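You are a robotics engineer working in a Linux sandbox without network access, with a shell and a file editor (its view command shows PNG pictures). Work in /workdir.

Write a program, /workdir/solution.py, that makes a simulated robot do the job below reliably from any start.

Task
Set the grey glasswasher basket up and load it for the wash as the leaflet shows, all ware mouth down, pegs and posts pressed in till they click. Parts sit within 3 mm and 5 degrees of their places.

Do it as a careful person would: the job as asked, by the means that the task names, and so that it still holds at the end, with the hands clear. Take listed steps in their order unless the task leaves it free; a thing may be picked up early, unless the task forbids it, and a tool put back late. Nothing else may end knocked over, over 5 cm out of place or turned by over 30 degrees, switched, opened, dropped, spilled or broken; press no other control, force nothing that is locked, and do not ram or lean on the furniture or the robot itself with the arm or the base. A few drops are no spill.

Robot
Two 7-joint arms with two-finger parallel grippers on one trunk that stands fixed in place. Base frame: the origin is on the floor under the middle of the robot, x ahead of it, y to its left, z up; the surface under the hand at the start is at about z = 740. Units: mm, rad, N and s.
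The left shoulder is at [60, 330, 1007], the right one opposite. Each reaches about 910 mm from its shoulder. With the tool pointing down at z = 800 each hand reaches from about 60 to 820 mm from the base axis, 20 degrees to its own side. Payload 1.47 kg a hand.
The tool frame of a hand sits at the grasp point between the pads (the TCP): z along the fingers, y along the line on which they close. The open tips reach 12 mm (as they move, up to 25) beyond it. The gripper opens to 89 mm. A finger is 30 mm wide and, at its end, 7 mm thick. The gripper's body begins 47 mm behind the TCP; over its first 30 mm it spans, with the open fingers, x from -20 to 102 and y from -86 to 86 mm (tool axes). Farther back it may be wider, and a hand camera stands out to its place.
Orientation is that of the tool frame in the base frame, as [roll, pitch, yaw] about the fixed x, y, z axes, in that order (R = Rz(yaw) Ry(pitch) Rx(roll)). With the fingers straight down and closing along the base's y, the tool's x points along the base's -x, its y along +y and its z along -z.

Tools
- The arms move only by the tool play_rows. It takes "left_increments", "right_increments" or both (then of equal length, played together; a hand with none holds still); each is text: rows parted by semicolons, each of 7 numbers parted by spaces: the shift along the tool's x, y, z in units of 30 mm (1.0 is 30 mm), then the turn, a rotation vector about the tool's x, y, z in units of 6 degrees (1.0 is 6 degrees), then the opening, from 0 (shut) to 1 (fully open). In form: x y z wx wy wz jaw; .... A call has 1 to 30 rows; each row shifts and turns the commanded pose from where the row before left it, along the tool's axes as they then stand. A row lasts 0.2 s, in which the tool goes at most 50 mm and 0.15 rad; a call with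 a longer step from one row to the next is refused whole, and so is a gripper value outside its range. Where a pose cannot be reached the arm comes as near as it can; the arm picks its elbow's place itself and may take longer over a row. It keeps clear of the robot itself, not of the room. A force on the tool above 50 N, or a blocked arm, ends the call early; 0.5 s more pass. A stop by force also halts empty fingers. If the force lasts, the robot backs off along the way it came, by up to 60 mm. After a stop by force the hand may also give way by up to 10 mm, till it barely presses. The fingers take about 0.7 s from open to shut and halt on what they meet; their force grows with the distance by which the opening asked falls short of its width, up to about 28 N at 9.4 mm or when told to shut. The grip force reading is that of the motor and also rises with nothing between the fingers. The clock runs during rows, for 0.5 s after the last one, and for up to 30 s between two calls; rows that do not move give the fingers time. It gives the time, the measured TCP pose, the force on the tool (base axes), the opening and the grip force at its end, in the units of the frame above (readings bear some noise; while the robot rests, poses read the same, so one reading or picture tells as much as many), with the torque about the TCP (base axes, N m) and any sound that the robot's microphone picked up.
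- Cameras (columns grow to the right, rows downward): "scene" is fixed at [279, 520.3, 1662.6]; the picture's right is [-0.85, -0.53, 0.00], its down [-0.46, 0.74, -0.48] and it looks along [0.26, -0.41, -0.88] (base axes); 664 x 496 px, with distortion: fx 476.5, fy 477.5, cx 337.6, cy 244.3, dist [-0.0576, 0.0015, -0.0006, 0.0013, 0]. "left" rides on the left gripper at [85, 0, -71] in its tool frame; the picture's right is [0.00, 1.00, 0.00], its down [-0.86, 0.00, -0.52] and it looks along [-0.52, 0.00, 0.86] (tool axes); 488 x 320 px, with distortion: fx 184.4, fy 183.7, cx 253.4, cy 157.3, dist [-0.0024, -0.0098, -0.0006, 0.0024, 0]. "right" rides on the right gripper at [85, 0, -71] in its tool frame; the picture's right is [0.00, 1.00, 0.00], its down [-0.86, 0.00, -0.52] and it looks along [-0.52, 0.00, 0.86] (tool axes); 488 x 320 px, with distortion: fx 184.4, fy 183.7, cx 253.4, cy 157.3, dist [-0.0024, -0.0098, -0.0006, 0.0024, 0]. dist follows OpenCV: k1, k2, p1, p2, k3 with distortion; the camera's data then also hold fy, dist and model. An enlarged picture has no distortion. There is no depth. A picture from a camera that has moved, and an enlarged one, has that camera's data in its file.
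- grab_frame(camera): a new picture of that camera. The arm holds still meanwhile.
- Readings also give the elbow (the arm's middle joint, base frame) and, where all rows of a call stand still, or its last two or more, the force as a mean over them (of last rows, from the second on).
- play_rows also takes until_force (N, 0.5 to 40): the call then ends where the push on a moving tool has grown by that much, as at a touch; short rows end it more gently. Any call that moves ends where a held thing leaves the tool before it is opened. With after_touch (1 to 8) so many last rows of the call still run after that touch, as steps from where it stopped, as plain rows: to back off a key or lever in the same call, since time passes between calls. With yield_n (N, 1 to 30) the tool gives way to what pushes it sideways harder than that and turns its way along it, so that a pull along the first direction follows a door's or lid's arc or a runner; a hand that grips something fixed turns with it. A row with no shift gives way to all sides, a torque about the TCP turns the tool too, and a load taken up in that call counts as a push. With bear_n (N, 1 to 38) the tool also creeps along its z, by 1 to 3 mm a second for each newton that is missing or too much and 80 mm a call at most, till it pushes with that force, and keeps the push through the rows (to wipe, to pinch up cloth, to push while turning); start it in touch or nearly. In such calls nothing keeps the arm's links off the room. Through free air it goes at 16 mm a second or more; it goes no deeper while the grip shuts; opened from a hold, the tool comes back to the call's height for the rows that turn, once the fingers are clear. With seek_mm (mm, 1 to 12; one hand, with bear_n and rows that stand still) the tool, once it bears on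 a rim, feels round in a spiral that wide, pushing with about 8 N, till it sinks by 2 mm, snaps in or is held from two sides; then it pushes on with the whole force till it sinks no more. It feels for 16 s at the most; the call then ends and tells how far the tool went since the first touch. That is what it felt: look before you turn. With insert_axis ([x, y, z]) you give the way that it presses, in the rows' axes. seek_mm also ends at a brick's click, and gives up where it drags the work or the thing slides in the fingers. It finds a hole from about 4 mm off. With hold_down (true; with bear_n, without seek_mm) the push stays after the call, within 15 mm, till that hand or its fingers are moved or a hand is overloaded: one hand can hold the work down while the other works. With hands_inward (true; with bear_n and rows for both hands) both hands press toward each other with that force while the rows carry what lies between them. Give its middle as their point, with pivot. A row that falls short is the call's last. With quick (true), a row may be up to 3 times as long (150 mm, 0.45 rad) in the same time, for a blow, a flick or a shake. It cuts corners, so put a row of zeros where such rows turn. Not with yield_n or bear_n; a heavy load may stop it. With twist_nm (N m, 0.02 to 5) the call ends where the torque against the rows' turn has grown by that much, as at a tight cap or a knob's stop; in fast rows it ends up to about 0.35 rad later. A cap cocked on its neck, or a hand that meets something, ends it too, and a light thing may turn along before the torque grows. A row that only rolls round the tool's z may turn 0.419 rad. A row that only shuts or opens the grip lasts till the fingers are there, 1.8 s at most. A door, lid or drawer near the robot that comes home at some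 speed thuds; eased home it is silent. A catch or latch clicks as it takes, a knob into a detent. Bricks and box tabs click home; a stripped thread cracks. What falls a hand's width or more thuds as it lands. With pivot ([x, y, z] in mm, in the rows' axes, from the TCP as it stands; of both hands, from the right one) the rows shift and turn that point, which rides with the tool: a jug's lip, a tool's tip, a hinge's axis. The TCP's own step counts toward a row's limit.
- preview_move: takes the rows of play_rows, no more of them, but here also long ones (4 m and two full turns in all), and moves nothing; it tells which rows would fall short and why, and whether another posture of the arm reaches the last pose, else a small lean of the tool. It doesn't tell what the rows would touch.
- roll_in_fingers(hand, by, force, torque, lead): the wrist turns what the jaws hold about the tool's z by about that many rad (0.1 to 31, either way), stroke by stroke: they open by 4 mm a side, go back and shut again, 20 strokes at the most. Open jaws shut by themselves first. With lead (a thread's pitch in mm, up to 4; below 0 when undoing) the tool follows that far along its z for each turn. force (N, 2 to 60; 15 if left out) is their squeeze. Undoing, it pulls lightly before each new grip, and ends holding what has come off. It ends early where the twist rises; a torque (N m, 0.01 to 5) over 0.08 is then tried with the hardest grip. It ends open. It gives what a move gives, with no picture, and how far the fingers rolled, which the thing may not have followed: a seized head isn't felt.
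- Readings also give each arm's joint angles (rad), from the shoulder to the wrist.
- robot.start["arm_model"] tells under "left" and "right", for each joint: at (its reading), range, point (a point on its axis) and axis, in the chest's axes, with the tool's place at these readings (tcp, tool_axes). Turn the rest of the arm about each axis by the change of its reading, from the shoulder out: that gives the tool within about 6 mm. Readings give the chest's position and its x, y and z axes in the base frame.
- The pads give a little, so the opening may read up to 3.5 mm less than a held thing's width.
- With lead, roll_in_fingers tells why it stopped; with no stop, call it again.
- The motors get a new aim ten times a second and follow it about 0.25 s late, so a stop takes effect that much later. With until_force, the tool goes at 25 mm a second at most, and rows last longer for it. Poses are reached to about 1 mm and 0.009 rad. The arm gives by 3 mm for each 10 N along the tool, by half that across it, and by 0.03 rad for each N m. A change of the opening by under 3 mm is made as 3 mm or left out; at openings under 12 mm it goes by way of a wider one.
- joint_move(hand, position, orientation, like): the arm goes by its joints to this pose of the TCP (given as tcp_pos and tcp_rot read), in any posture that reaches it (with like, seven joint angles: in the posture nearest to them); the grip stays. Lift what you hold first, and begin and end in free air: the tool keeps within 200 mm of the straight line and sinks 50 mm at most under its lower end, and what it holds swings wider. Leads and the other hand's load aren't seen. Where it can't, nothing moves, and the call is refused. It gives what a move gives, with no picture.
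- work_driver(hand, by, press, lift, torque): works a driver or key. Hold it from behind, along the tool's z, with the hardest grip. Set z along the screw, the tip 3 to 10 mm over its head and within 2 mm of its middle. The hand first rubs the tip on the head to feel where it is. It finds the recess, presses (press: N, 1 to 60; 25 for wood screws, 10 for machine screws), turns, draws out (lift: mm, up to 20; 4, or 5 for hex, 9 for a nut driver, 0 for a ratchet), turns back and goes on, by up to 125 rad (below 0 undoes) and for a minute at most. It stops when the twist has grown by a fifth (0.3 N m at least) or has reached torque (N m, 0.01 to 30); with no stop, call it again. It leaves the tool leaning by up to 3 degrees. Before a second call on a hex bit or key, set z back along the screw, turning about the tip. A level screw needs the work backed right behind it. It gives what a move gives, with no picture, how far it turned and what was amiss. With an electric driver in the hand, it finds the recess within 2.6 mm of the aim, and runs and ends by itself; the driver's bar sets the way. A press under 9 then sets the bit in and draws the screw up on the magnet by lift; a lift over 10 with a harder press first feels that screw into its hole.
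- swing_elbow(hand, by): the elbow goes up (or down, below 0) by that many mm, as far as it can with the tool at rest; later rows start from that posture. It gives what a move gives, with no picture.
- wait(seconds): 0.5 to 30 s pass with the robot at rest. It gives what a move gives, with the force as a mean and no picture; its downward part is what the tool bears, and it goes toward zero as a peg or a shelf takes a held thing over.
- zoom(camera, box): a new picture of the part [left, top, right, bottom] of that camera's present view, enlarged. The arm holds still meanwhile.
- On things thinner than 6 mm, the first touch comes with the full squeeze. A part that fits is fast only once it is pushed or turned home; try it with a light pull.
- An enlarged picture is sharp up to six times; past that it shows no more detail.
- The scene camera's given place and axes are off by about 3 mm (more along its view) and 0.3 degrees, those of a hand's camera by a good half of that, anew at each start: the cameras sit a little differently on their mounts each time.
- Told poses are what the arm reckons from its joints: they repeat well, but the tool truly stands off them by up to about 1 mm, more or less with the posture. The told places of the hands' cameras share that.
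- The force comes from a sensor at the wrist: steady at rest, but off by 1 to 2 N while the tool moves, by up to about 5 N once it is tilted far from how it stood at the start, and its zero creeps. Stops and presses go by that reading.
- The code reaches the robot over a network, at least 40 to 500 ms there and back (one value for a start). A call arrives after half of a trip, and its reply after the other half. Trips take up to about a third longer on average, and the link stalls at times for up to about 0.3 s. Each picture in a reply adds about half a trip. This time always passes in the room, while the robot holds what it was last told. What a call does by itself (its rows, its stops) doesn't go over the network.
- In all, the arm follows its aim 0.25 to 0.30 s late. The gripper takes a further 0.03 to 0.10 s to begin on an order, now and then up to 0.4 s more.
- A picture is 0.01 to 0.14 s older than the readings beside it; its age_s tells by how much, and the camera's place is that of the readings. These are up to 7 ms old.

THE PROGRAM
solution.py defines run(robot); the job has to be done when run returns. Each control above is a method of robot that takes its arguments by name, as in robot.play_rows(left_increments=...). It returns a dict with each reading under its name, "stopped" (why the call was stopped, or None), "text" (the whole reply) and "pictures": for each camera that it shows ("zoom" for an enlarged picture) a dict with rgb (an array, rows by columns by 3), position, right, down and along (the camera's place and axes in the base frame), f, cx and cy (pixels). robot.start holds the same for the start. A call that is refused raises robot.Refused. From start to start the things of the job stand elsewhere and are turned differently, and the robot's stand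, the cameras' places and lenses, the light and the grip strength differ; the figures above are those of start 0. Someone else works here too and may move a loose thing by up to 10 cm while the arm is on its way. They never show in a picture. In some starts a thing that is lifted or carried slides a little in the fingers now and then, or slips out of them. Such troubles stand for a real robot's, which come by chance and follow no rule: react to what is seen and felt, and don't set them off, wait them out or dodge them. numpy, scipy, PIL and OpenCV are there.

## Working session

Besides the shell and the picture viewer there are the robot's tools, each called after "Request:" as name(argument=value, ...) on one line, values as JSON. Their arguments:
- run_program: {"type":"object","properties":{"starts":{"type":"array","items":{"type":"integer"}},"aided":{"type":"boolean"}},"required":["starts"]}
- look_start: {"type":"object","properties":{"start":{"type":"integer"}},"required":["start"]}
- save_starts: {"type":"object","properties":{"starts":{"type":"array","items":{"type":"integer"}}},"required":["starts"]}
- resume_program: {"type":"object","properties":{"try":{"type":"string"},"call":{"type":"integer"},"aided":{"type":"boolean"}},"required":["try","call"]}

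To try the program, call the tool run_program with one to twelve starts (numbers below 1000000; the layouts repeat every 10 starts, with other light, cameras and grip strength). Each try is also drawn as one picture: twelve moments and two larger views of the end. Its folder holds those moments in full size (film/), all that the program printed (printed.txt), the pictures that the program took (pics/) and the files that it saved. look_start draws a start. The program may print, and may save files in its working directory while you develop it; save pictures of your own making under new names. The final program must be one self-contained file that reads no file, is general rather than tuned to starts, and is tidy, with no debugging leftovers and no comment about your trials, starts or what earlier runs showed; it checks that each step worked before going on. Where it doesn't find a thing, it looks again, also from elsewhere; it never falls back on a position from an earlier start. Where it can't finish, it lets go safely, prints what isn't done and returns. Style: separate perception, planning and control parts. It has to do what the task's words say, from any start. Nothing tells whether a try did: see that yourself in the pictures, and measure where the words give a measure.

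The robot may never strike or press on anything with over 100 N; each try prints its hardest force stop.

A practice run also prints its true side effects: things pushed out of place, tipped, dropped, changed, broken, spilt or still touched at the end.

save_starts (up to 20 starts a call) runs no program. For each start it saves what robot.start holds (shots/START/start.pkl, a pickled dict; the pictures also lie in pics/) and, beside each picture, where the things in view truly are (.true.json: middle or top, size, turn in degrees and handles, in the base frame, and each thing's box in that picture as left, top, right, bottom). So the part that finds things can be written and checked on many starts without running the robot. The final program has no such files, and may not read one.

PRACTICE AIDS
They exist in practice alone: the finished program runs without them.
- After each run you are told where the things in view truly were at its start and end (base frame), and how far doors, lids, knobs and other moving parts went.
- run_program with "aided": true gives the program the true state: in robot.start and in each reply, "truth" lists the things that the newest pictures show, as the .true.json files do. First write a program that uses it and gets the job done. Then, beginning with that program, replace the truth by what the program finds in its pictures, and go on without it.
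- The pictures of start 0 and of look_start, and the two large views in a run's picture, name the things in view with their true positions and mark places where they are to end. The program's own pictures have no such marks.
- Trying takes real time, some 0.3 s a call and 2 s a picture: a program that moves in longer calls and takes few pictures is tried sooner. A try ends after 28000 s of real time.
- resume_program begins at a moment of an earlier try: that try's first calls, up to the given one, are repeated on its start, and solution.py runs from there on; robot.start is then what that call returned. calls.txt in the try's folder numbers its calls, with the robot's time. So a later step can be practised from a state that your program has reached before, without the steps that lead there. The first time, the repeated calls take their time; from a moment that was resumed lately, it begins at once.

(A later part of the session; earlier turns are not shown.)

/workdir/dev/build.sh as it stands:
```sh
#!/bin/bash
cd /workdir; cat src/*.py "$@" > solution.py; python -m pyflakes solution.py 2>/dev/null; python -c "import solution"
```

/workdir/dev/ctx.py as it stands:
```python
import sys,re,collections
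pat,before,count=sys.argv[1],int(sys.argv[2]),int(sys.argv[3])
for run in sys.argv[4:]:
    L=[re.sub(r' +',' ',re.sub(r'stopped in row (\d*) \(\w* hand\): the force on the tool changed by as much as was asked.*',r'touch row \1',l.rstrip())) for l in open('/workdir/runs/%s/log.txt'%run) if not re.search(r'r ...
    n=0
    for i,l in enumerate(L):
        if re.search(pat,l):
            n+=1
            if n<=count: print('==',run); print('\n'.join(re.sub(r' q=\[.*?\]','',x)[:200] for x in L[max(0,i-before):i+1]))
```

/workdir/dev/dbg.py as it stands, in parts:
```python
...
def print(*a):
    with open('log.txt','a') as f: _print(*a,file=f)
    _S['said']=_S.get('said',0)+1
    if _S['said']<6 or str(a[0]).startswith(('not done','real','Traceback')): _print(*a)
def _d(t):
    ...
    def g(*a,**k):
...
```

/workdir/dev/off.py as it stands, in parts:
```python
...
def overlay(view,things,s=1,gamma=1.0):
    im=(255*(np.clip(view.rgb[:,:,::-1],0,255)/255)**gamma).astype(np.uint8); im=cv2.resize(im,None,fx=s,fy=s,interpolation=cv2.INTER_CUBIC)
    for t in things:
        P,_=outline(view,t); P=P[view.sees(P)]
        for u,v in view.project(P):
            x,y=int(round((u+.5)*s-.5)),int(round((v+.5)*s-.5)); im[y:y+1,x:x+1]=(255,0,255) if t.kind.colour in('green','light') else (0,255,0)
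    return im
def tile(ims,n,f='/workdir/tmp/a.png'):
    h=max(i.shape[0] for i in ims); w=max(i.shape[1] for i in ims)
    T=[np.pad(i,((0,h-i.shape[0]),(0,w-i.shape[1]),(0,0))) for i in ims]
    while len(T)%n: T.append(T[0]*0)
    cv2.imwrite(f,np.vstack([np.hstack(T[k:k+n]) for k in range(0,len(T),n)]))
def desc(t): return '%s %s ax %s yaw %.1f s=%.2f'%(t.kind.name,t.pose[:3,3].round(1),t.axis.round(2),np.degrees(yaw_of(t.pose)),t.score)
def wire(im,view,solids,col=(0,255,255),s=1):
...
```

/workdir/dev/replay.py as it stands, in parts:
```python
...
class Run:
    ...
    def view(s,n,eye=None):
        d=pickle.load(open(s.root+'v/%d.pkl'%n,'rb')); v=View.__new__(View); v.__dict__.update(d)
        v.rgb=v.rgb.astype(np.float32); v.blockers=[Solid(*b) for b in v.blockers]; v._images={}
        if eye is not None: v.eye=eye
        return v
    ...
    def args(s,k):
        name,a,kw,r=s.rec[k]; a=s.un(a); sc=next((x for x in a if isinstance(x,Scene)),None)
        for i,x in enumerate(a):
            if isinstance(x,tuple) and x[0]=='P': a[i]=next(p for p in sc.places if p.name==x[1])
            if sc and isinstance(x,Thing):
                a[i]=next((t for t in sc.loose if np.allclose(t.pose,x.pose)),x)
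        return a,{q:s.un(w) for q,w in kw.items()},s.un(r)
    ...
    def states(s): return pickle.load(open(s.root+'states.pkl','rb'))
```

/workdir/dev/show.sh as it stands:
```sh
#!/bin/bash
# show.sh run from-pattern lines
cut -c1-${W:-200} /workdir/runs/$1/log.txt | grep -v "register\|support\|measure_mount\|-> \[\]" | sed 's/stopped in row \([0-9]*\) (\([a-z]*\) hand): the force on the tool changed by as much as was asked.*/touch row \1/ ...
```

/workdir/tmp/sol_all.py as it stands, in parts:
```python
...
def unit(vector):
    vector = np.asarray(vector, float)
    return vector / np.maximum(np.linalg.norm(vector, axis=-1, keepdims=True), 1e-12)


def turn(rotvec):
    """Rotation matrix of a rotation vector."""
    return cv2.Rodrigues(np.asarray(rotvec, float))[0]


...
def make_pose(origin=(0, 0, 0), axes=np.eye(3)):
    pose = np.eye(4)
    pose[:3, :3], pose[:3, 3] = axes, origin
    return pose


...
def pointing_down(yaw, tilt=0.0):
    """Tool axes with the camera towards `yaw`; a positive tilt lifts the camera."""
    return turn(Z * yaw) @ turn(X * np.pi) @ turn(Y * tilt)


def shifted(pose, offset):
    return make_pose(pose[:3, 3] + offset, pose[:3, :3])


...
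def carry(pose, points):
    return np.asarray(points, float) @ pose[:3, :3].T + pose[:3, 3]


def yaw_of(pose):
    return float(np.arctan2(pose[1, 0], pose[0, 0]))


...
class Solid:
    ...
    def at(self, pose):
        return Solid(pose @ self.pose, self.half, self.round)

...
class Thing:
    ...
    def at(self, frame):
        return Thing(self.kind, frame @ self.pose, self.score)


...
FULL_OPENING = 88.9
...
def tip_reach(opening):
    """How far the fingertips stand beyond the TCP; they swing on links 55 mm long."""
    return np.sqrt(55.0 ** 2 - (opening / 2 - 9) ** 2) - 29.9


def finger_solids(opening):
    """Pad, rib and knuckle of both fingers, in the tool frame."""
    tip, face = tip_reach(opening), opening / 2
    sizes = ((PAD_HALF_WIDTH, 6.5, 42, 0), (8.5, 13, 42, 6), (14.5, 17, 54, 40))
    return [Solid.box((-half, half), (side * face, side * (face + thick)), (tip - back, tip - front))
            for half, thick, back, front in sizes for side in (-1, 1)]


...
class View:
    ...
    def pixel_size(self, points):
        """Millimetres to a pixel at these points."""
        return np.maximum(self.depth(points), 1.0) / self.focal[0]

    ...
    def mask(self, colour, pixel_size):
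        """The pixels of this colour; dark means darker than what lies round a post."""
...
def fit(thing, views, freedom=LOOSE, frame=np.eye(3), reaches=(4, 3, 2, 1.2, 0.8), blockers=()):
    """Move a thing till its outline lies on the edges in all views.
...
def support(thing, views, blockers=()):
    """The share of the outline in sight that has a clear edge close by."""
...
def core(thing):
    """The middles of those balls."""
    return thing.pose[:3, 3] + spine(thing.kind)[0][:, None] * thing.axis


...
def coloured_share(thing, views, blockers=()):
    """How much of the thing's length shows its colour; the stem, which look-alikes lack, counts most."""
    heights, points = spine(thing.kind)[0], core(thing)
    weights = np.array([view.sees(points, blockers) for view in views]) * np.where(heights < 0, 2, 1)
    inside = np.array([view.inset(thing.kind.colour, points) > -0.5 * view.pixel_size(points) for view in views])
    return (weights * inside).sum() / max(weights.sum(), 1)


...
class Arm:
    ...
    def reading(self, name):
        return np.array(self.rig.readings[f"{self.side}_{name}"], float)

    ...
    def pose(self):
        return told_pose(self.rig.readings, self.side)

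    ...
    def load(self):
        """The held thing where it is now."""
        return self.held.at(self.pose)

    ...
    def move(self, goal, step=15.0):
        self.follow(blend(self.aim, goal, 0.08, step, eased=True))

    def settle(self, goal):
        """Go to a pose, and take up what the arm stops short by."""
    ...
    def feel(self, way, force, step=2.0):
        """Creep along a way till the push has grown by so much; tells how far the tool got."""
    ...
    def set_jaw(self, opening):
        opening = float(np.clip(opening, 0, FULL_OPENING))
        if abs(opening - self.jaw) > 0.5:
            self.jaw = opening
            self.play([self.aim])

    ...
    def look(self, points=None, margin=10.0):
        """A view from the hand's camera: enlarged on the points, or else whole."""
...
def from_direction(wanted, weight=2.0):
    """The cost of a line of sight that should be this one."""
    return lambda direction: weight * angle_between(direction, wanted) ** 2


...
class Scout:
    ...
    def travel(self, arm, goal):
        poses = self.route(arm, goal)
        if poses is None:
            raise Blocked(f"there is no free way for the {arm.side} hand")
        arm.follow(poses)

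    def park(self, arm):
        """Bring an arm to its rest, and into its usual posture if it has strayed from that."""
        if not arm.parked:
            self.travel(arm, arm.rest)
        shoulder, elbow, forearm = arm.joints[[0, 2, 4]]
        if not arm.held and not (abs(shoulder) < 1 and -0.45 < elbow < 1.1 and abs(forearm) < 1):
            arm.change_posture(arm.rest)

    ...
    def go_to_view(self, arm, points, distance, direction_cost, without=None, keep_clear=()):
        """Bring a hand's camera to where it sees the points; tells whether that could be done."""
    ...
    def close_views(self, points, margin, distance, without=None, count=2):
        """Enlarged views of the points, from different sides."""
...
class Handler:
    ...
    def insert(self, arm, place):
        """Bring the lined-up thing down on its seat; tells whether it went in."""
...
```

```bash
cd /workdir; cat > tmp/t21.py <<'E'
import sys; sys.path.insert(0,'/workdir/dev')
from replay import *
ims=[]
for run,k,kp in (('019_start41',170,169),('019_start41',184,182),('019_start49',151,150)):
    r=Run(run); a,kw,res=r.args(k); g=r.args(kp)[2][1]; tool=res.pose@g.tool
    for v in (a[1][0],a[1][-1]):
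        ims.append(wire(overlay(v,[res],1,.7),v,[s.at(tool) for s in finger_solids(g.opening)[:2]]))
tile(ims,2)
E
python tmp/t21.py; python dev/ctx.py "green peg: the green" 0 9 019_start41; dev/show.sh 019_start41 "640 #293" 40 | grep -v find_round | cut -c1-180
```

```text
== 019_start41
green peg: the green peg did not come between the fingers
== 019_start41
green peg: the green peg did not come between the fingers
== 019_start41
green peg: the green peg did not come between the fingers
[ 640 #293] take left -> False w=13.6 F=[-0.6 0.1 0.3] (5s)
green peg: the green peg did not come between the fingers
[ 640 #293] > look_round <green peg [ 362.5 -202.9 749.1] ax[-0.48 0.87 0.04] yaw28.6 s0.96>
[ 656 #300] refit_spigot r199 [v96 v97 v98] -> <green peg [ 362.5 -202.6 748.4] ax[-0.49 0.87 0.01] yaw29.1 s0.87> 
[ 656 #300] > inspect <green peg [ 362.5 -202.6 748.4] ax[-0.48 0.88 0.03] yaw28.7 s0.88>
[ 666 #304] fit r204 [v99 v100] -> <green peg [ 362.3 -201.9 747.4] ax[-0.48 0.88 0.02] yaw28.6 s0.99> 
[ 666 #304] refit_spigot r205 [v99 v100] -> <green peg [ 362.3 -201.9 747.4] ax[-0.48 0.88 0.03] yaw28.5 s1.00> 
[ 666 #304] laid_flat r206 [v99 v100] -> <green peg [ 362.3 -201.9 748.6] ax[-0.47 0.88 0. ] yaw28.1 s0.99> 
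[ 666 #304] plan_pick r207 green peg -> [7.56 <G p[ -0. -24.5 5.5] z[ 0. 0.97 -0.26] w18.0/31.0 c0.50>] (28s)
[ 666 #304] plan_pick r208 green peg -> [7.25 <G p[ -3.8 -21.3 7.5] z[0.17 0.98 0. ] w18.0/31.0 c0.65>] (35s)
[ 666 #304] > pick <green peg [ 362.4 -202.1 747.8] ax[-0.48 0.88 -0. ] yaw28.6 s1.00> [v99 v100] <G p[ -3.8 -21.3 7.5] z[0.17 0.98 0. ] w18.0/31.0 c0.65> left
[ 708 #308] fit r209 [v99 v100 v101] -> <green peg [ 362.2 -202. 748. ] ax[-0.48 0.88 -0. ] yaw28.7 s0.89> 
[ 714 #311] feel left [ 2.06 1.02 -29.91] 4 -> 30.95 of 30.0 f4 F=[-1.2 -0.7 0.4] q=[ 0.75 0.74 0.41 1.63 -0.46 0.86 0.3 ] (2s)
[ 716 #312] take left -> True w=18.0 F=[-0.7 -0.6 0.8] (4s)
[ 718 #313] feel left [ 0. 0. 24.] 4 -> 23.70 of 24.0 f20 F=[-0.5 -0.4 0.5] q=[ 0.74 0.7 0.42 1.62 -0.44 0.91 0.29] (2s)
[ 718 #313] plan_place r211 green peg -> [inf None] 
[ 718 #313] plan_handover r212 green peg -> None (2s)
[ 718 #313] > lay_down left
[ 718 #313] plan_lay_down r213 -> <T [379.6 -1.9 770.9] z[ 0. 0.08 -1. ] x[ 1. -0.02 -0. ]> 
[ 730 #318] ~ play_rows touch row 14
[ 730 #318] feel left [ -0. -0. -27.] 3 -> 21.70 of 27.0 f3 F=[-0.4 -0.7 1.3] q=[ 0.56 0.35 0.26 2.22 -0.24 0.65 0.99] (2s)
[ 733 #320] > inspect <green peg [387.6 0.7 747.8] ax[-1. 0.02 -0. ] yaw89.1 s1.00>
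[ 741 #325] refit_spigot r217 [v102 v103] -> <post [407.5 -69.4 751. ] ax[-0.97 0.24 -0.01] yaw75.7 s0.83> 
[ 741 #325] fit r218 [v102 v103] -> <green peg [387. 4.8 748.5] ax[-1. 0.01 0.05] yaw89.6 s0.96> 
[ 741 #325] refit_spigot r219 [v102 v103] -> <green peg [387. 4.8 748.6] ax[-1. 0.01 0.04] yaw89.8 s0.97> 
[ 741 #325] laid_flat r220 [v102 v103] -> <green peg [387. 4.8 749. ] ax[-1. 0.01 0. ] yaw89.4 s0.96> 
[ 741 #325] plan_pick r221 green peg -> [2.23 <G p[-18.7 6.8 -18. ] z[ 0.94 -0.34 0. ] w7.7/20.7 c0.51>] (14s)
[ 741 #325] plan_pick r222 green peg -> [2.17 <G p[-18.7 6.8 -18. ] z[ 0.94 -0.34 0. ] w7.7/20.7 c0.51>] (13s)
[ 741 #325] > pick <green peg [387.1 4.8 749. ] ax[-1. 0.01 0.02] yaw-93.9 s0.97> [v102 v103] <G p[-18.7 6.8 -18. ] z[ 0.94 -0.34 0. ] w7.7/20.7 c0.51> left
[ 760 #328] fit r223 [v102 v103 v104] -> <green peg [387.1 4.7 749. ] ax[-1. 0.01 0.03] yaw-95.7 s0.97> 
[ 767 #332] feel left [ -0.79 1.89 -29.93] 4 -> 30.27 of 30.0 f4 F=[-0.3 -0.4 0.5] q=[ 0.76 0.38 0.01 2.16 -0.04 0.66 0.79] (2s)
[ 768 #333] take left -> True w=8.0 F=[-0.5 -0.2 0.6] (4s)
[ 770 #334] feel left [ 0. 0. 24.] 4 -> 24.60 of 24.0 f20 F=[-0.5 -0.1 0.5] q=[ 0.76 0.33 0.01 2.16 -0.04 0.72 0.79] 
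[ 770 #334] plan_place r225 green peg -> [inf None] 
```

View /workdir/tmp/a.png

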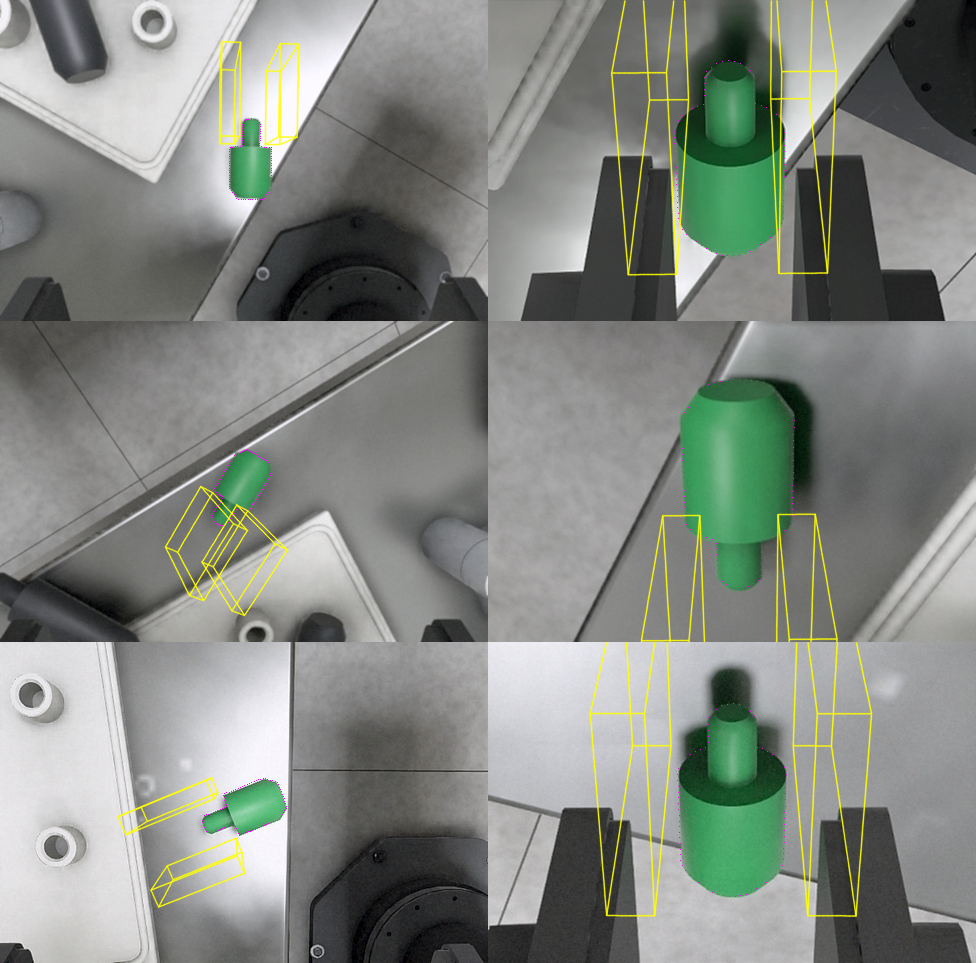

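```bash
cd /workdir; cat > tmp/t21.py <<'E'
import sys; sys.path.insert(0,'/workdir/dev')
from replay import *
ims=[]
for run,k,kp in (('019_start41',170,169),('019_start41',184,182),('019_start49',151,150)):
    r=Run(run); a,kw,res=r.args(k); g=r.args(kp)[2][1]; tool=res.pose@g.tool; sc=r.args(kp)[0][2]; print(desc(sc.holder))
    for v in a[1][:2]:
        ims.append(wire(wire(overlay(v,[res],1,.7),v,[s.at(tool) for s in finger_solids(g.opening)[:2]]),v,sc.holder.solids,(0,0,255)))
tile(ims,2)
E
python tmp/t21.py; grep -h holder_under runs/019_start4?/log.txt | cut -c1-150
```

```text
holder [ 536.2 -283.6  746.8] ax [0. 0. 1.] yaw -0.0 s=0.00
holder [ 536.2 -283.6  746.8] ax [0. 0. 1.] yaw -0.0 s=0.00
holder [ 561.  -291.   748.5] ax [0. 0. 1.] yaw 7.1 s=0.95
[   52 #40]   holder_under r29 [v13 v15 v17 v19 v21 v22] -> <holder [ 567.9 -172.3  747.4] ax[0. 0. 1.] yaw0.8 s0.49>  
[   52 #39]   holder_under r29 [v13 v15 v17 v19 v21 v22] -> <holder [ 536.2 -283.6  746.8] ax[0. 0. 1.] yaw-0.0 s0.52>  
[   60 #41]   holder_under r30 [v16 v18 v20 v21 v22 v23] -> <holder [ 535.6 -330.4  746.3] ax[ 0. -0.  1.] yaw0.3 s0.56>  
[   50 #40]   holder_under r29 [v13 v15 v17 v19 v21 v22] -> <holder [ 585.7 -282.2  746.8] ax[0. 0. 1.] yaw0.4 s0.48>  
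[   50 #40]   holder_under r29 [v13 v15 v17 v19 v21 v22] -> <holder [ 579.4 -271.4  747.1] ax[0. 0. 1.] yaw2.2 s0.55>  
[   58 #39]   holder_under r29 [v13 v15 v17 v19 v21 v22] -> <holder [ 636.2 -170.7  747.3] ax[ 0. -0.  1.] yaw-4.6 s0.50>  
[   58 #39]   holder_under r29 [v13 v15 v17 v19 v21 v22] -> <holder [ 485.8 -231.7  747.6] ax[ 0. -0.  1.] yaw0.2 s0.57>  
[   64 #40]   holder_under r29 [v13 v15 v17 v19 v21 v22] -> <holder [ 585.8 -281.8  747.3] ax[0. 0. 1.] yaw0.1 s0.55>  
[   58 #39]   holder_under r29 [v13 v15 v17 v19 v21 v22] -> <holder [ 585.6 -133.1  746.9] ax[ 0. -0.  1.] yaw-0.2 s0.51>  
[   52 #39]   holder_under r29 [v13 v15 v17 v19 v21 v22] -> <holder [ 561.8 -291.2  748.5] ax[0. 0. 1.] yaw7.2 s0.48>  
```

View /workdir/tmp/a.png

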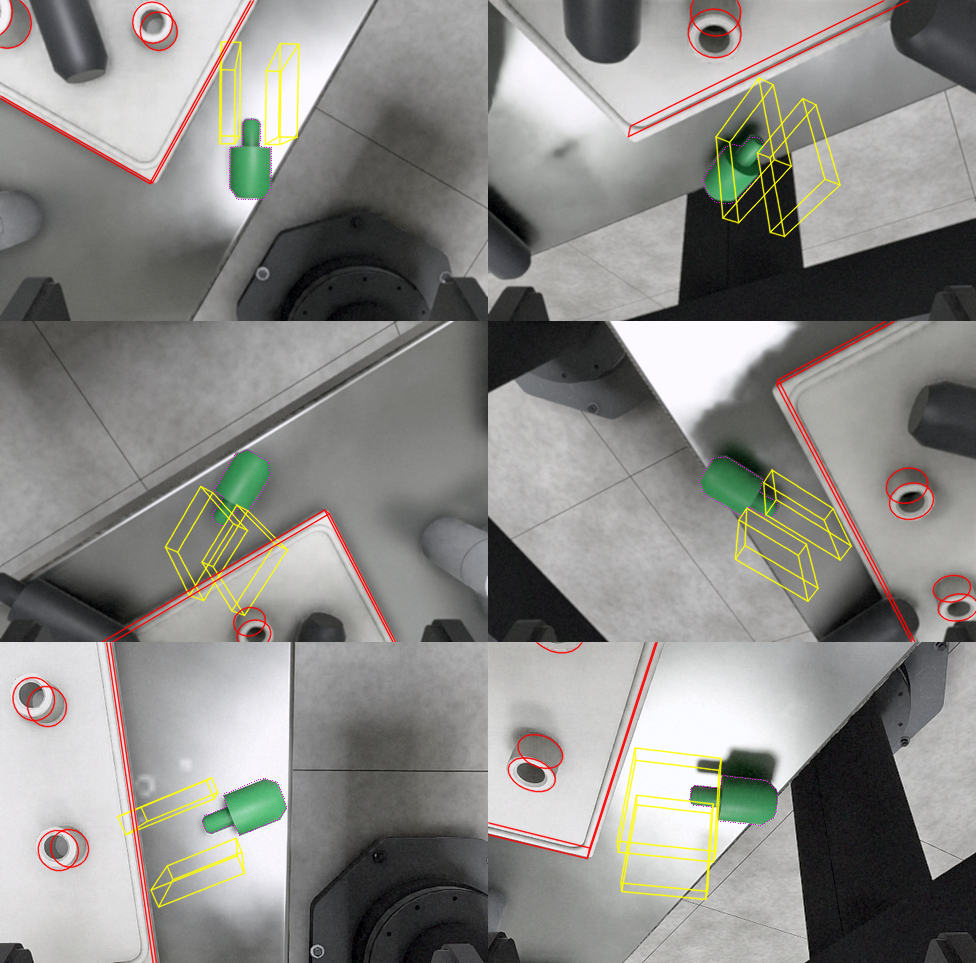

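```bash
cd /workdir; python - <<'E'
import pickle
print(sorted(pickle.load(open('runs/019_start49/states.pkl','rb')))[:16])
E
cat > dev/x1.py <<'E'
RESUME=('019_start49',39)
def AFTER(job):
    sc=job.scene; arm=job.rig.right; job.scout.park(job.rig.left)
    views=job.scout.close_views(carry(sc.holder.pose,np.array([[-143,-60,0],[-143,60,0],[-100,0,0]])),20,220)
    sc.holder=fit(sc.holder,views,(3,3,2,1e-4,1e-4,0.01),reaches=(3,2,1.2,0.8)); print('holder',_d(sc.holder),'table',sc.table)
    arm.set_jaw(0)
    yaw=yaw_of(sc.holder.pose)
    # blade parallel to the near edge
    for x,y in ((-165,95),(-152,95),(-148,95),(-144,95),(-138,95),(-132,95),(-126,95),(-110,95)):
        p=carry(sc.holder.pose,np.array([x,y,0.]))
        tool=make_pose(p+Z*(22+tip_reach(0)),pointing_down(yaw+np.pi/2))
        job.scout.travel(arm,tool); arm.settle(tool); arm.feel(-Z*34,3,1.5)
        print('real probe',x,y,'tip z %.1f'%(arm.pose[2,3]-tip_reach(0)),arm.reading('force'))
        arm.move(tool)
    job.scout.travel(arm,shifted(tool,Z*80)); arm.set_jaw(FULL_OPENING)
    p=carry(sc.holder.pose,np.array([[-143,117,0.]]))
    job.scout.go_to_view(arm,p,150,from_direction(unit(turn(Z*yaw)@np.array([0.1,-1,-0.45])),8)); arm.look(p,25)
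    job.scout.go_to_view(arm,p,150,from_direction(unit(turn(Z*yaw)@np.array([1,0,-0.3])),8)); arm.look(p,25)
E
dev/build.sh dev/dbg.py dev/x1.py; python dev/ctx.py "did not get there" 8 3 019_start46 | cut -c1-220
```

```text
[39, 53, 72, 86, 104, 116, 129, 142, 155, 169, 176, 190, 205, 227, 248, 261]
== 019_start46
[ 1641 #837] feel right [ 0.23 20.13 -22.24] 4 -> 30.35 of 30.0 f4 F=[ 0.8 -0.8 0.8] (3s)
[ 1642 #838] take right -> True w=21.4 F=[ 0.2 -0.5 0.8] (6s)
[ 1645 #842] find_in_hand r431 [v237 v238] -> <post [519.4 120.6 890.5] ax[-0.01 -0.49 0.87] yaw-153.7 s0.87>
[ 1652 #845] change_posture left -> None (2s)
[ 1652 #845] plan_place r432 near left post -> [0.02 <T [395.9 172.8 841.8] z[-0.21 -0.06 -0.98] x[ 0.94 0.26 -0.22]>]
[ 1652 #845] > seat right near left post <T [395.9 172.8 841.8] z[-0.21 -0.06 -0.98] x[ 0.94 0.26 -0.22]>
[ 1658 #848] ~ preview_move left hand would fall short: row 9, 10, 11, 12, 14, 15, 16 (row 9: joint 4 at its end (1 is at the shoulder); short by 11.0 mm and 0.052 rad; another posture of the arm reac
[ 1663 #849] ~ play_rows left hand out of reach, approached as far as the arm can: row 9 (row 9: joint 4 at its end (1 is at the shoulder); short by 11.0 mm and 0.052 rad)
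near left post: the left hand did not get there
== 019_start46
near left post: the left hand did not get there
[ 1669 #852] change_posture left -> None (2s)
[ 1674 #853] plan_place r433 near left post -> [0.03 <T [393.8 176.3 841.8] z[-0.15 -0.15 -0.98] x[ 0.69 0.69 -0.22]>]
[ 1674 #853] > seat right near left post <T [393.8 176.3 841.8] z[-0.15 -0.15 -0.98] x[ 0.69 0.69 -0.22]>
[ 1679 #854] route r434 left <T [520.1 470. 979.7] z[-0. 0. -1.] x[ 1. 0. -0.]> <T [319. 93.4 871.5] z[ 0.63 0.7 -0.33] x[ 0.72 -0.69 -0.1 ]> NONE (1s)
[ 1679 #855] ~ preview_move left hand would fall short: row 7, 8, 9, 10, 11, 12, 13, 14, 15, 16, 17 (row 7: joint 4 at its end (1 is at the shoulder); short by 19.0 mm and 0.157 rad; another posture o
[ 1679 #855] route r435 left <T [520.1 470. 979.7] z[-0. 0. -1.] x[ 1. 0. -0.]> <T [303.4 108.8 867.8] z[ 0.77 0.56 -0.3 ] x[-0.35 0.77 0.53]> 33 (5s)
[ 1686 #856] ~ play_rows left hand out of reach, approached as far as the arm can: row 13 (row 13: joint 4 at its end (1 is at the shoulder); short by 16.0 mm and 0.122 rad)
near left post: the left hand did not get there
```

Request:
resume_program(try="019_start49", call=39)

```text
start 49: the program ran to its end; ended at 152 s after 59 calls; force stops 0; side effects: none; picture: runs/020_start49/film.png
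truly, at the start (base frame, mm): 
truly, at the end (base frame, mm): 
holder <holder [ 561.3 -291.7  749.9] ax[ 0. -0.  1.] yaw7.2 s0.86> table 740.6181161097396
real probe -165 95 tip z 754.9 [-0.1  0.1 -0.2]
real probe -152 95 tip z 741.1 [ 0.  -0.2  0. ]
real probe -148 95 tip z 748.2 [-0.2 -0.2  0.3]
real probe -144 95 tip z 747.9 [0.  0.1 0.3]
real probe -138 95 tip z 748.0 [-0.4 -0.3  0.6]
real probe -132 95 tip z 748.0 [ 0.1 -0.2  0. ]
real probe -126 95 tip z 748.0 [ 0.1 -0.3 -0.1]
real probe -110 95 tip z 748.1 [-0.2 -0.3  0.4]
real 65 s, sim 152 s, 9 lines
```

```bash
cd /workdir; cut -c1-250 runs/020_start49/log.txt | grep -v "register\|support"; cat > tmp/t22.py <<'E'
import sys; sys.path.insert(0,'/workdir/dev')
from replay import *
r=Run('020_start49'); n=len(glob.glob(r.root+'v/*.pkl'))
tile([overlay(r.view(k),[],1,.8) for k in range(n-3,n+1)],2)
E
python tmp/t22.py
```

```text
[   60 #43]  measure_mount r0 -> [-0.18  0.15  0.05]  
[   64 #46]  fit r1 [v2 v3] -> <holder [ 561.3 -291.7  749.9] ax[ 0. -0.  1.] yaw7.2 s0.86>  
holder <holder [ 561.3 -291.7  749.9] ax[ 0. -0.  1.] yaw7.2 s0.86> table 740.6181161097396
[   76 #51]    ~ play_rows stopped in row 14 (right hand): the force on the tool changed by as much as was asked; the commanded pose now lies on the row's line, as far along as the tool got
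[   76 #51]  feel  right [ -0.  -0. -34.] 3 1.50 -> 16.60 of 34.0 f3 F=[-0.1  0.1 -0.2] q=[ 0.39 -0.01 -0.06  2.7   0.    0.45 -1.38] (2s)
real probe -165 95 tip z 754.9 [-0.1  0.1 -0.2]
[   86 #56]    ~ play_rows stopped in row 23 (right hand): the force on the tool changed by as much as was asked; the commanded pose now lies on the row's line, as far along as the tool got
[   86 #56]  feel  right [ -0.  -0. -34.] 3 1.50 -> 30.90 of 34.0 f3 F=[ 0.  -0.2  0. ] q=[ 0.38  0.07 -0.06  2.66  0.02  0.41 -1.39] (3s)
real probe -152 95 tip z 741.1 [ 0.  -0.2  0. ]
[   95 #62]    ~ play_rows stopped in row 18 (right hand): the force on the tool changed by as much as was asked; the commanded pose now lies on the row's line, as far along as the tool got
[   95 #62]  feel  right [ -0.  -0. -34.] 3 1.50 -> 24.60 of 34.0 f3 F=[-0.2 -0.2  0.3] q=[ 0.38  0.06 -0.05  2.64  0.01  0.45 -1.38] (3s)
real probe -148 95 tip z 748.2 [-0.2 -0.2  0.3]
[  104 #68]    ~ play_rows stopped in row 18 (right hand): the force on the tool changed by as much as was asked; the commanded pose now lies on the row's line, as far along as the tool got
[  104 #68]  feel  right [ -0.  -0. -34.] 3 1.50 -> 23.60 of 34.0 f3 F=[0.  0.1 0.3] q=[ 0.37  0.07 -0.05  2.63  0.01  0.44 -1.39] (3s)
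real probe -144 95 tip z 747.9 [0.  0.1 0.3]
[  112 #74]    ~ play_rows stopped in row 18 (right hand): the force on the tool changed by as much as was asked; the commanded pose now lies on the row's line, as far along as the tool got
[  112 #74]  feel  right [ -0.  -0. -34.] 3 1.50 -> 23.10 of 34.0 f3 F=[-0.4 -0.3  0.6] q=[ 0.36  0.09 -0.05  2.6   0.01  0.46 -1.39] (3s)
real probe -138 95 tip z 748.0 [-0.4 -0.3  0.6]
[  122 #80]    ~ play_rows stopped in row 18 (right hand): the force on the tool changed by as much as was asked; the commanded pose now lies on the row's line, as far along as the tool got
[  122 #80]  feel  right [ -0.  -0. -34.] 3 1.50 -> 23.80 of 34.0 f3 F=[ 0.1 -0.2  0. ] q=[ 0.36  0.1  -0.04  2.59  0.01  0.45 -1.39] (3s)
real probe -132 95 tip z 748.0 [ 0.1 -0.2  0. ]
[  130 #85]    ~ play_rows stopped in row 18 (right hand): the force on the tool changed by as much as was asked; the commanded pose now lies on the row's line, as far along as the tool got
[  130 #85]  feel  right [ -0.  -0. -34.] 3 1.50 -> 24.10 of 34.0 f3 F=[ 0.1 -0.3 -0.1] q=[ 0.35  0.11 -0.04  2.57  0.01  0.45 -1.39] (3s)
real probe -126 95 tip z 748.0 [ 0.1 -0.3 -0.1]
[  139 #91]    ~ play_rows stopped in row 18 (right hand): the force on the tool changed by as much as was asked; the commanded pose now lies on the row's line, as far along as the tool got
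[  139 #91]  feel  right [ -0.  -0. -34.] 3 1.50 -> 23.70 of 34.0 f3 F=[-0.2 -0.3  0.4] q=[ 0.34  0.16 -0.04  2.51  0.    0.48 -1.4 ] (3s)
real probe -110 95 tip z 748.1 [-0.2 -0.3  0.4]
real 65 s, sim 152 s, 9 lines
```

View /workdir/tmp/a.png

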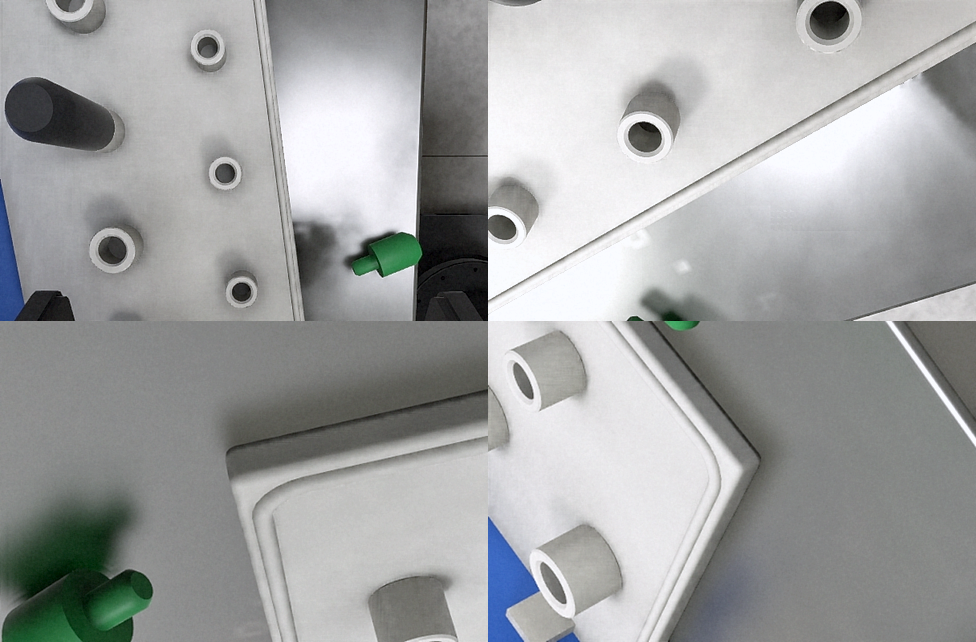

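```bash
cd /workdir; grep -h "fall short\|out of reach\|refused\|blocked" runs/01[6-9]_*/log.txt | sed 's/.*~ //; s/row [0-9, ]*//g; s/[0-9.]* mm and [0-9.]* rad//; s/\(left\|right\) hand//' | cut -c1-130 | sort | uniq -c | sort -rn | head; grep -n "survey\|no post\|inspect\|> seat\|> pick\|look_round" runs/019_start49/log.txt | awk '/1[3-9][0-9][0-9] #|2[0-9][0-9][0-9] #|3[0-9][0-9][0-9] #|no post/' | cut -c1-140 | head -90
```

```text
   1563 play_rows  out of reach, approached as far as the arm can: (: the arm would meet the other arm; short by )
      9 play_rows  out of reach, approached as far as the arm can: (: the arm would meet the other arm; short by ) | stops so far: 8
      8 play_rows  out of reach, approached as far as the arm can: (: the arm would meet the other arm; short by ) | stops so far: 2
      7 play_rows  out of reach, approached as far as the arm can: (: the arm would meet the other arm; short by ) | stops so far: 10
      6 play_rows  out of reach, approached as far as the arm can: (: the arm would meet the other arm; short by ) | stops so far: 6
      6 play_rows  out of reach, approached as far as the arm can: (: the arm would meet the other arm; short by ) | stops so far: 4
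      6 play_rows  out of reach, approached as far as the arm can: (: the arm would meet the other arm; short by ) | stops so far: 14
      4 play_rows  out of reach, approached as far as the arm can: (: the arm would meet the robot's body; short by ) | stops so far: 19
      3 play_rows  out of reach, approached as far as the arm can: (: the arm would meet the other arm; short by ) | stops so far: 12
      2 preview_move  would fall short: (: joint 4 at its end (1 is at the shoulder); short by ; another posture of the arm reaches the la
579:[ 1340 #700]  > seat left far left post <T [669.9 119.7 843.9] z[-0.  0. -1.] x[ 0.99 -0.17 -0.  ]>
597:[ 1370 #721]  > inspect <post [ 509.4 -326.8  764.5] ax[-0.01  0.    1.  ] yaw2.9 s0.91>
605:[ 1380 #726]  > pick <post [ 507.6 -328.5  764.4] ax[0.01 0.   1.  ] yaw-1.0 s1.00> [v205 v206] <G p[ 0.   0.  53.1] z[ 0. -0. -1.] w22.
612:[ 1397 #735]  > seat right far right post <T [ 670.4 -121.3  843.4] z[ 0.    0.01 -1.  ] x[0.97 0.26 0.  ]>
634:[ 1431 #762]  > inspect <post [366.5 -27.8 751.8] ax[ 0.98  0.17 -0.04] yaw-79.7 s0.76>
641:[ 1439 #767]  > pick <post [365.9 -27.7 750.8] ax[ 0.98  0.17 -0.05] yaw-82.1 s0.95> [v216 v217] <G p[-11.  -19.    4.4] z[0.48 0.84 0.2
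655:[ 1496 #793]  > seat right near left post <T [440.3 120.9 843.2] z[ 0.01 -0.01 -1.  ] x[0.96 0.27 0.  ]>
673:[ 1524 #814]  > inspect <post [ 656.9 -195.3  749.6] ax[ 0.17 -0.97  0.19] yaw10.1 s0.67>
679:[ 1532 #819]  > survey [post] 0
686:[ 1564 #834]  > survey [post] 1
696:[ 1610 #858]  > inspect <post [390.3  76.4 753.7] ax[-0.99 -0.13  0.  ] yaw-82.7 s0.89>
701:[ 1652 #863]  > look_round <post [390.3  76.4 753.7] ax[-0.99 -0.13  0.  ] yaw-82.7 s0.89>
705:[ 1661 #869]  > inspect <post [839.7  22.6 758.4] ax[-0.67 -0.38  0.64] yaw-22.9 s0.56>
710:[ 1674 #873]  > inspect <post [388.6  75.2 751.3] ax[-0.99 -0.14 -0.01] yaw-80.7 s0.83>
715:[ 1688 #878]  > look_round <post [388.6  75.2 751.3] ax[-0.99 -0.14 -0.01] yaw-80.7 s0.83>
718:[ 1699 #884]  > inspect <post [223.8 209.1 776.8] ax[0.8  0.02 0.6 ] yaw8.3 s0.52>
724:[ 1715 #889]  > survey [post] 2
729:[ 1755 #912]  > inspect <post [346.3 126.1 763.4] ax[0.38 0.07 0.92] yaw-5.5 s0.60>
734:near right post: no post is to be found
735:[ 1796 #916]  > survey [post] 0
742:[ 1823 #931]  > inspect <post [513.7 145.3 748.2] ax[-0.99 -0.03 -0.09] yaw68.8 s0.55>
748:[ 1837 #935]  > survey [post] 1
755:[ 1878 #958]  > inspect <post [801.5  31.9 837.5] ax[ 0.25  0.04 -0.97] yaw2.2 s0.55>
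760:[ 1915 #962]  > survey [post] 2
768:[ 1953 #985]  > inspect <post [356.7 135.6 789.4] ax[-0.35  0.39 -0.85] yaw2.9 s0.55>
773:near right post: no post is to be found
774:[ 1994 #989]  > survey [post] 0
782:[ 2022 #1004]  > inspect <post [672.2 -85.8 761.6] ax[-0.02  0.99  0.12] yaw1.9 s0.60>
787:[ 2037 #1009]  > survey [post] 1
795:[ 2083 #1033]  > inspect <post [833.1  24.7 773.1] ax[-0.62 -0.41  0.67] yaw-20.2 s0.63>
800:[ 2121 #1037]  > inspect <post [390.1  76.3 753.6] ax[-0.99 -0.12  0.01] yaw-82.9 s0.92>
806:[ 2139 #1043]  > look_round <post [390.1  76.3 753.6] ax[-0.99 -0.12  0.01] yaw-82.9 s0.92>
811:[ 2149 #1049]  > inspect <post [216.8 237.  770.1] ax[ 0.13 -0.98  0.13] yaw6.3 s0.53>
817:[ 2169 #1054]  > survey [post] 2
825:[ 2209 #1076]  > inspect <post [343.4 157.  758.2] ax[ 0.08 -0.98  0.18] yaw4.2 s0.52>
830:near right post: no post is to be found
831:[ 2250 #1080]  > survey [post] 0
839:[ 2276 #1094]  > survey [post] 1
850:[ 2326 #1120]  > survey [post] 2
855:[ 2395 #1143]  > inspect <post [362.8 121.7 801.7] ax[-0.18  0.94 -0.29] yaw8.8 s0.41>
860:near right post: no post is to be found
861:[ 2433 #1147]  > survey [post] 0
870:[ 2465 #1165]  > survey [post] 1
877:[ 2512 #1188]  > survey [post] 2
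885:[ 2579 #1211]  > inspect <post [339.8 160.7 748.9] ax[ 0.16 -0.91  0.39] yaw7.8 s0.47>
892:[ 2617 #1215]  > inspect <post [381.   85.5 776.6] ax[-0.8  -0.33 -0.5 ] yaw-33.1 s0.77>
900:[ 2624 #1219]  > pick <post [388.4  75.7 751.8] ax[-0.99 -0.14 -0.02] yaw-80.9 s0.80> [v400 v401] <G p[-14.6  12.2  -0.5] z[ 0.77 -0.64 
914:[ 2686 #1246]  > seat left near right post <T [ 440.6 -122.1  843.6] z[-0.  0. -1.] x[ 0.91 -0.42 -0.  ]>
```

```bash
cd /workdir; python dev/ctx.py "lies where" 7 1 019_start45 | cut -c1-200;  dev/show.sh 019_start45 "lies where" 14 | cut -c1-200
```

```text
== 019_start45
[ 210 #117] measure near long divider [v46 v47] -> None ERR [ 0.7 -0.32 0.05] 0.7mm 0.4deg s0.96 clicks 0
[ 216 #119] > inspect <cross divider [ 785.8 -183. 794.4] ax[-0.01 0. 1. ] yaw85.1 s0.79>
[ 226 #124] steady_fit r81 [v48 v49] -> <cross divider [ 785.4 -184. 794.3] ax[-0.01 0. 1. ] yaw85.3 s0.71>
[ 226 #124] plan_pick r82 left cross divider -> [inf None]
[ 226 #124] plan_pick r83 left cross divider -> [inf None]
[ 226 #124] plan_pick r84 left cross divider -> [inf None]
[ 226 #124] plan_pick r85 left cross divider -> [inf None]
left cross divider: the cross divider lies where it can't be taken
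left cross divider: the cross divider lies where it can't be taken
[ 226 #124] > inspect <cross divider [ 736.1 -178.6 794.3] ax[0. 0. 1.] yaw85.1 s0.76>
[ 233 #128] steady_fit r86 [v50 v51] -> <cross divider [ 735.6 -180. 794.3] ax[0. 0. 1.] yaw85.3 s0.79> 
[ 233 #128] plan_pick r87 left cross divider -> [3.65 <G p[-61.4 -1.3 9. ] z[ 0.21 0.05 -0.98] w3.0/19.0 c3.38>] 
[ 233 #128] plan_pick r88 left cross divider -> [inf None] 
[ 233 #128] > pick <cross divider [ 735.6 -180. 794.3] ax[0. 0. 1.] yaw85.3 s0.79> [v50 v51] <G p[-61.4 -1.3 9. ] z[ 0.21 0.05 -0.98] w3.0/19.0 c3.38> right
[ 239 #131] fit r89 [v50 v51 v52] -> <cross divider [ 735.6 -180.1 794.3] ax[ 0. -0. 1.] yaw85.3 s0.75> 
[ 247 #135] feel right [ -1.04 6.34 -29.3 ] 4 -> 31.06 of 30.0 f4 F=[ 0.2 -0.1 0.2] q=[-0.31 1.05 0.67 1.11 -0.39 1.15 -1.24] (2s)
[ 248 #136] take right -> True w=2.9 F=[ 1.3 -0.4 0. ] (5s)
[ 250 #137] feel right [ 0. 0. 24.] 4 -> 24.30 of 24.0 f20 F=[ 0. 0. -0.6] q=[-0.31 1.02 0.68 1.09 -0.38 1.19 -1.24] (3s)
[ 250 #137] plan_place r91 left cross divider -> [0.86 <T [593.6 185.7 802.7] z[ 0.2 0.05 -0.98] x[ 0.98 -0.01 0.2 ]>] 
[ 250 #137] > seat right left cross divider <T [593.6 185.7 802.7] z[ 0.2 0.05 -0.98] x[ 0.98 -0.01 0.2 ]>
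[ 259 #142] find_in_hand r94 [v53 v54] -> <cross divider [656.6 185.7 859.2] ax[ 0. -0.07 1. ] yaw0.2 s0.97> 
[ 263 #147] find_in_hand r97 [v55 v56] -> <cross divider [655.5 187. 848.4] ax[ 0. -0. 1.] yaw-0.1 s0.96> 
```

```bash
cd /workdir; grep -l "slipped\|left the tool" runs/*/log.txt runs/*/printed.txt | head -20; grep -h "slipped\|left the tool\|shifted in\|no longer where" runs/*/log.txt | sed 's/^\[.*\] *//' | cut -c1-120 | sort | uniq -c | sort -rn | head -20; dev/show.sh 019_start49 "1610 #858" 24 | cut -c1-230
```

```text
runs/016_start34/log.txt
runs/013_start9/printed.txt
runs/016_start34/printed.txt
      2 right red beaker: the red beaker is no longer where it was
      2 green peg: the green peg is no longer where it was
      1 ~ play_rows stops so far: 3, the hardest at 61 N | stopped in row 6 (left hand): the held thing left the tool; the comma
      1 right red beaker: the red beaker has slipped from the fingers
      1 right green glass: the green glass is no longer where it was
      1 orange peg: the orange peg is no longer where it was
      1 near right post: the post is no longer where it was
      1 middle red beaker: the red beaker is no longer where it was
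      1 middle green glass: the green glass is no longer where it was
      1 left green glass: the green glass has shifted in the fingers
      1 left cross divider: the cross divider is no longer where it was
      1 far right post: the post is no longer where it was
[ 1610 #858] find_round r443 post [-560.75 559.25] 6 -> [<post [390.3 76.4 753.7] ax[-0.99 -0.13 0. ] yaw-82.7 s0.89> <post [460.1 -72.8 755.1] ax[-0.11 -0.97 -0.23] yaw-6.9 s0.65> <post [626.3 
[ 1610 #858] refit_spigot r444 -> <post [390.3 76.4 753.7] ax[-0.99 -0.13 0. ] yaw-82.7 s0.89> 
[ 1610 #858] refit_spigot r445 -> <post [ 458.5 -112.8 742.7] ax[-0.03 0.99 0.13] yaw1.4 s0.88> 
[ 1610 #858] refit_spigot r446 -> <post [626.1 120.6 747. ] ax[0.99 0.11 0.12] yaw162.8 s0.55> 
[ 1610 #858] refit_spigot r447 -> <post [501.3 120.8 755.8] ax[-1. -0.01 0.07] yaw-160.0 s0.56> 
[ 1610 #858] refit_spigot r448 -> <post [810.7 1.8 770.2] ax[-0.08 -0.01 1. ] yaw2.2 s0.54> 
[ 1610 #858] find_round r449 post [-560.75 559.25] 6 -> [<post [644.2 110. 719.6] ax[ 0.21 -0.38 0.9 ] yaw3.1 s0.59> <post [839.7 22.6 758.4] ax[-0.67 -0.38 0.64] yaw-22.9 s0.56> <post [814.2 
[ 1610 #858] > inspect <post [390.3 76.4 753.7] ax[-0.99 -0.13 0. ] yaw-82.7 s0.89>
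[ 1652 #863] find_round r450 post [v247 v248] [ 12.88 132.88] 6 -> [<post [352.1 74.1 761.1] ax[ 0.92 0.04 -0.38] yaw-18.4 s0.43> <post [467.7 110.7 747.4] ax[-0.9 -0.21 0.38] yaw-51.4 s0.41>] 
[ 1652 #863] fit r451 [v247 v248] -> <post [388.8 75.8 752. ] ax[-0.99 -0.14 -0.01] yaw-82.5 s0.79> 
[ 1652 #863] refit_spigot r452 [v247 v248] -> <post [388.8 75.8 752. ] ax[-0.99 -0.14 -0.01] yaw-82.5 s0.61> 
[ 1652 #863] laid_flat r453 [v247 v248] -> <post [388.9 75.7 751.6] ax[-0.99 -0.14 -0. ] yaw-82.3 s0.61> 
[ 1652 #863] > look_round <post [390.3 76.4 753.7] ax[-0.99 -0.13 0. ] yaw-82.7 s0.89>
[ 1661 #869] find_round r454 post [v249 v250 v251] [-62.12 207.88] 6 -> [<post [388.6 75.2 751.3] ax[-0.99 -0.14 -0.01] yaw-80.6 s0.82> <post [253.2 229.8 783.9] ax[ 0.34 -0.88 0.34] yaw21.5 s0.46
[ 1661 #869] refit_spigot r455 [v249 v250 v251] -> <post [388.6 75.2 751.3] ax[-0.99 -0.14 -0.01] yaw-80.7 s0.83> 
[ 1661 #869] find_round r456 post [v249 v250 v251] [-62.12 207.88] 6 -> [<post [279.8 199.1 808.4] ax[-0.88 0.24 -0.42] yaw43.3 s0.46>] (2s)
[ 1661 #869] > inspect <post [839.7 22.6 758.4] ax[-0.67 -0.38 0.64] yaw-22.9 s0.56>
[ 1674 #873] fit r458 [v252 v253] -> <post [841.5 21.1 759.7] ax[-0.7 -0.32 0.64] yaw-14.4 s0.46> 
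[ 1674 #873] refit_spigot r459 [v252 v253] -> <post [809.9 6.4 789.8] ax[ 0.67 0.31 -0.68] yaw-12.4 s0.46> 
[ 1674 #873] laid_flat r460 [v252 v253] -> <post [809.9 6.4 789.8] ax[ 0.67 0.31 -0.68] yaw-12.4 s0.46> 
[ 1674 #873] > inspect <post [388.6 75.2 751.3] ax[-0.99 -0.14 -0.01] yaw-80.7 s0.83>
[ 1688 #878] find_round r461 post [v254 v255] [ 11.24 131.24] 6 -> [<post [249.7 73.3 740.1] ax[0.96 0.03 0.29] yaw-10.5 s0.49> <post [393.7 75.8 748.4] ax[-0.83 0.11 0.55] yaw11.4 s0.45>] 
[ 1688 #878] fit r462 [v254 v255] -> <post [388.8 75.9 751.5] ax[-0.99 -0.14 -0.01] yaw-64.9 s0.80> 
[ 1688 #878] refit_spigot r463 [v254 v255] -> <post [388.8 75.9 751.5] ax[-0.99 -0.14 -0.01] yaw-73.9 s0.62> 
```

```bash
cd /workdir; cat > tmp/t23.py <<'E'
import sys; sys.path.insert(0,'/workdir/dev')
from replay import *
r=Run('019_start49'); a,kw,res=r.args(452); ims=[]
for v in a[1]:
    ims.append(overlay(v,[res],1,.6)); m=v.mask('dark',float(np.median(v.pixel_size(core(res))))); ims.append(np.repeat(m[...,None],3,2).astype(np.uint8)*255)
    print(coloured_share(res,[v],a[2]),support(res,[v],a[2]))
tile(ims,2)
E
python tmp/t23.py
```

```text
0.5454545454545454 0.9927457
1.0 0.5903614
```

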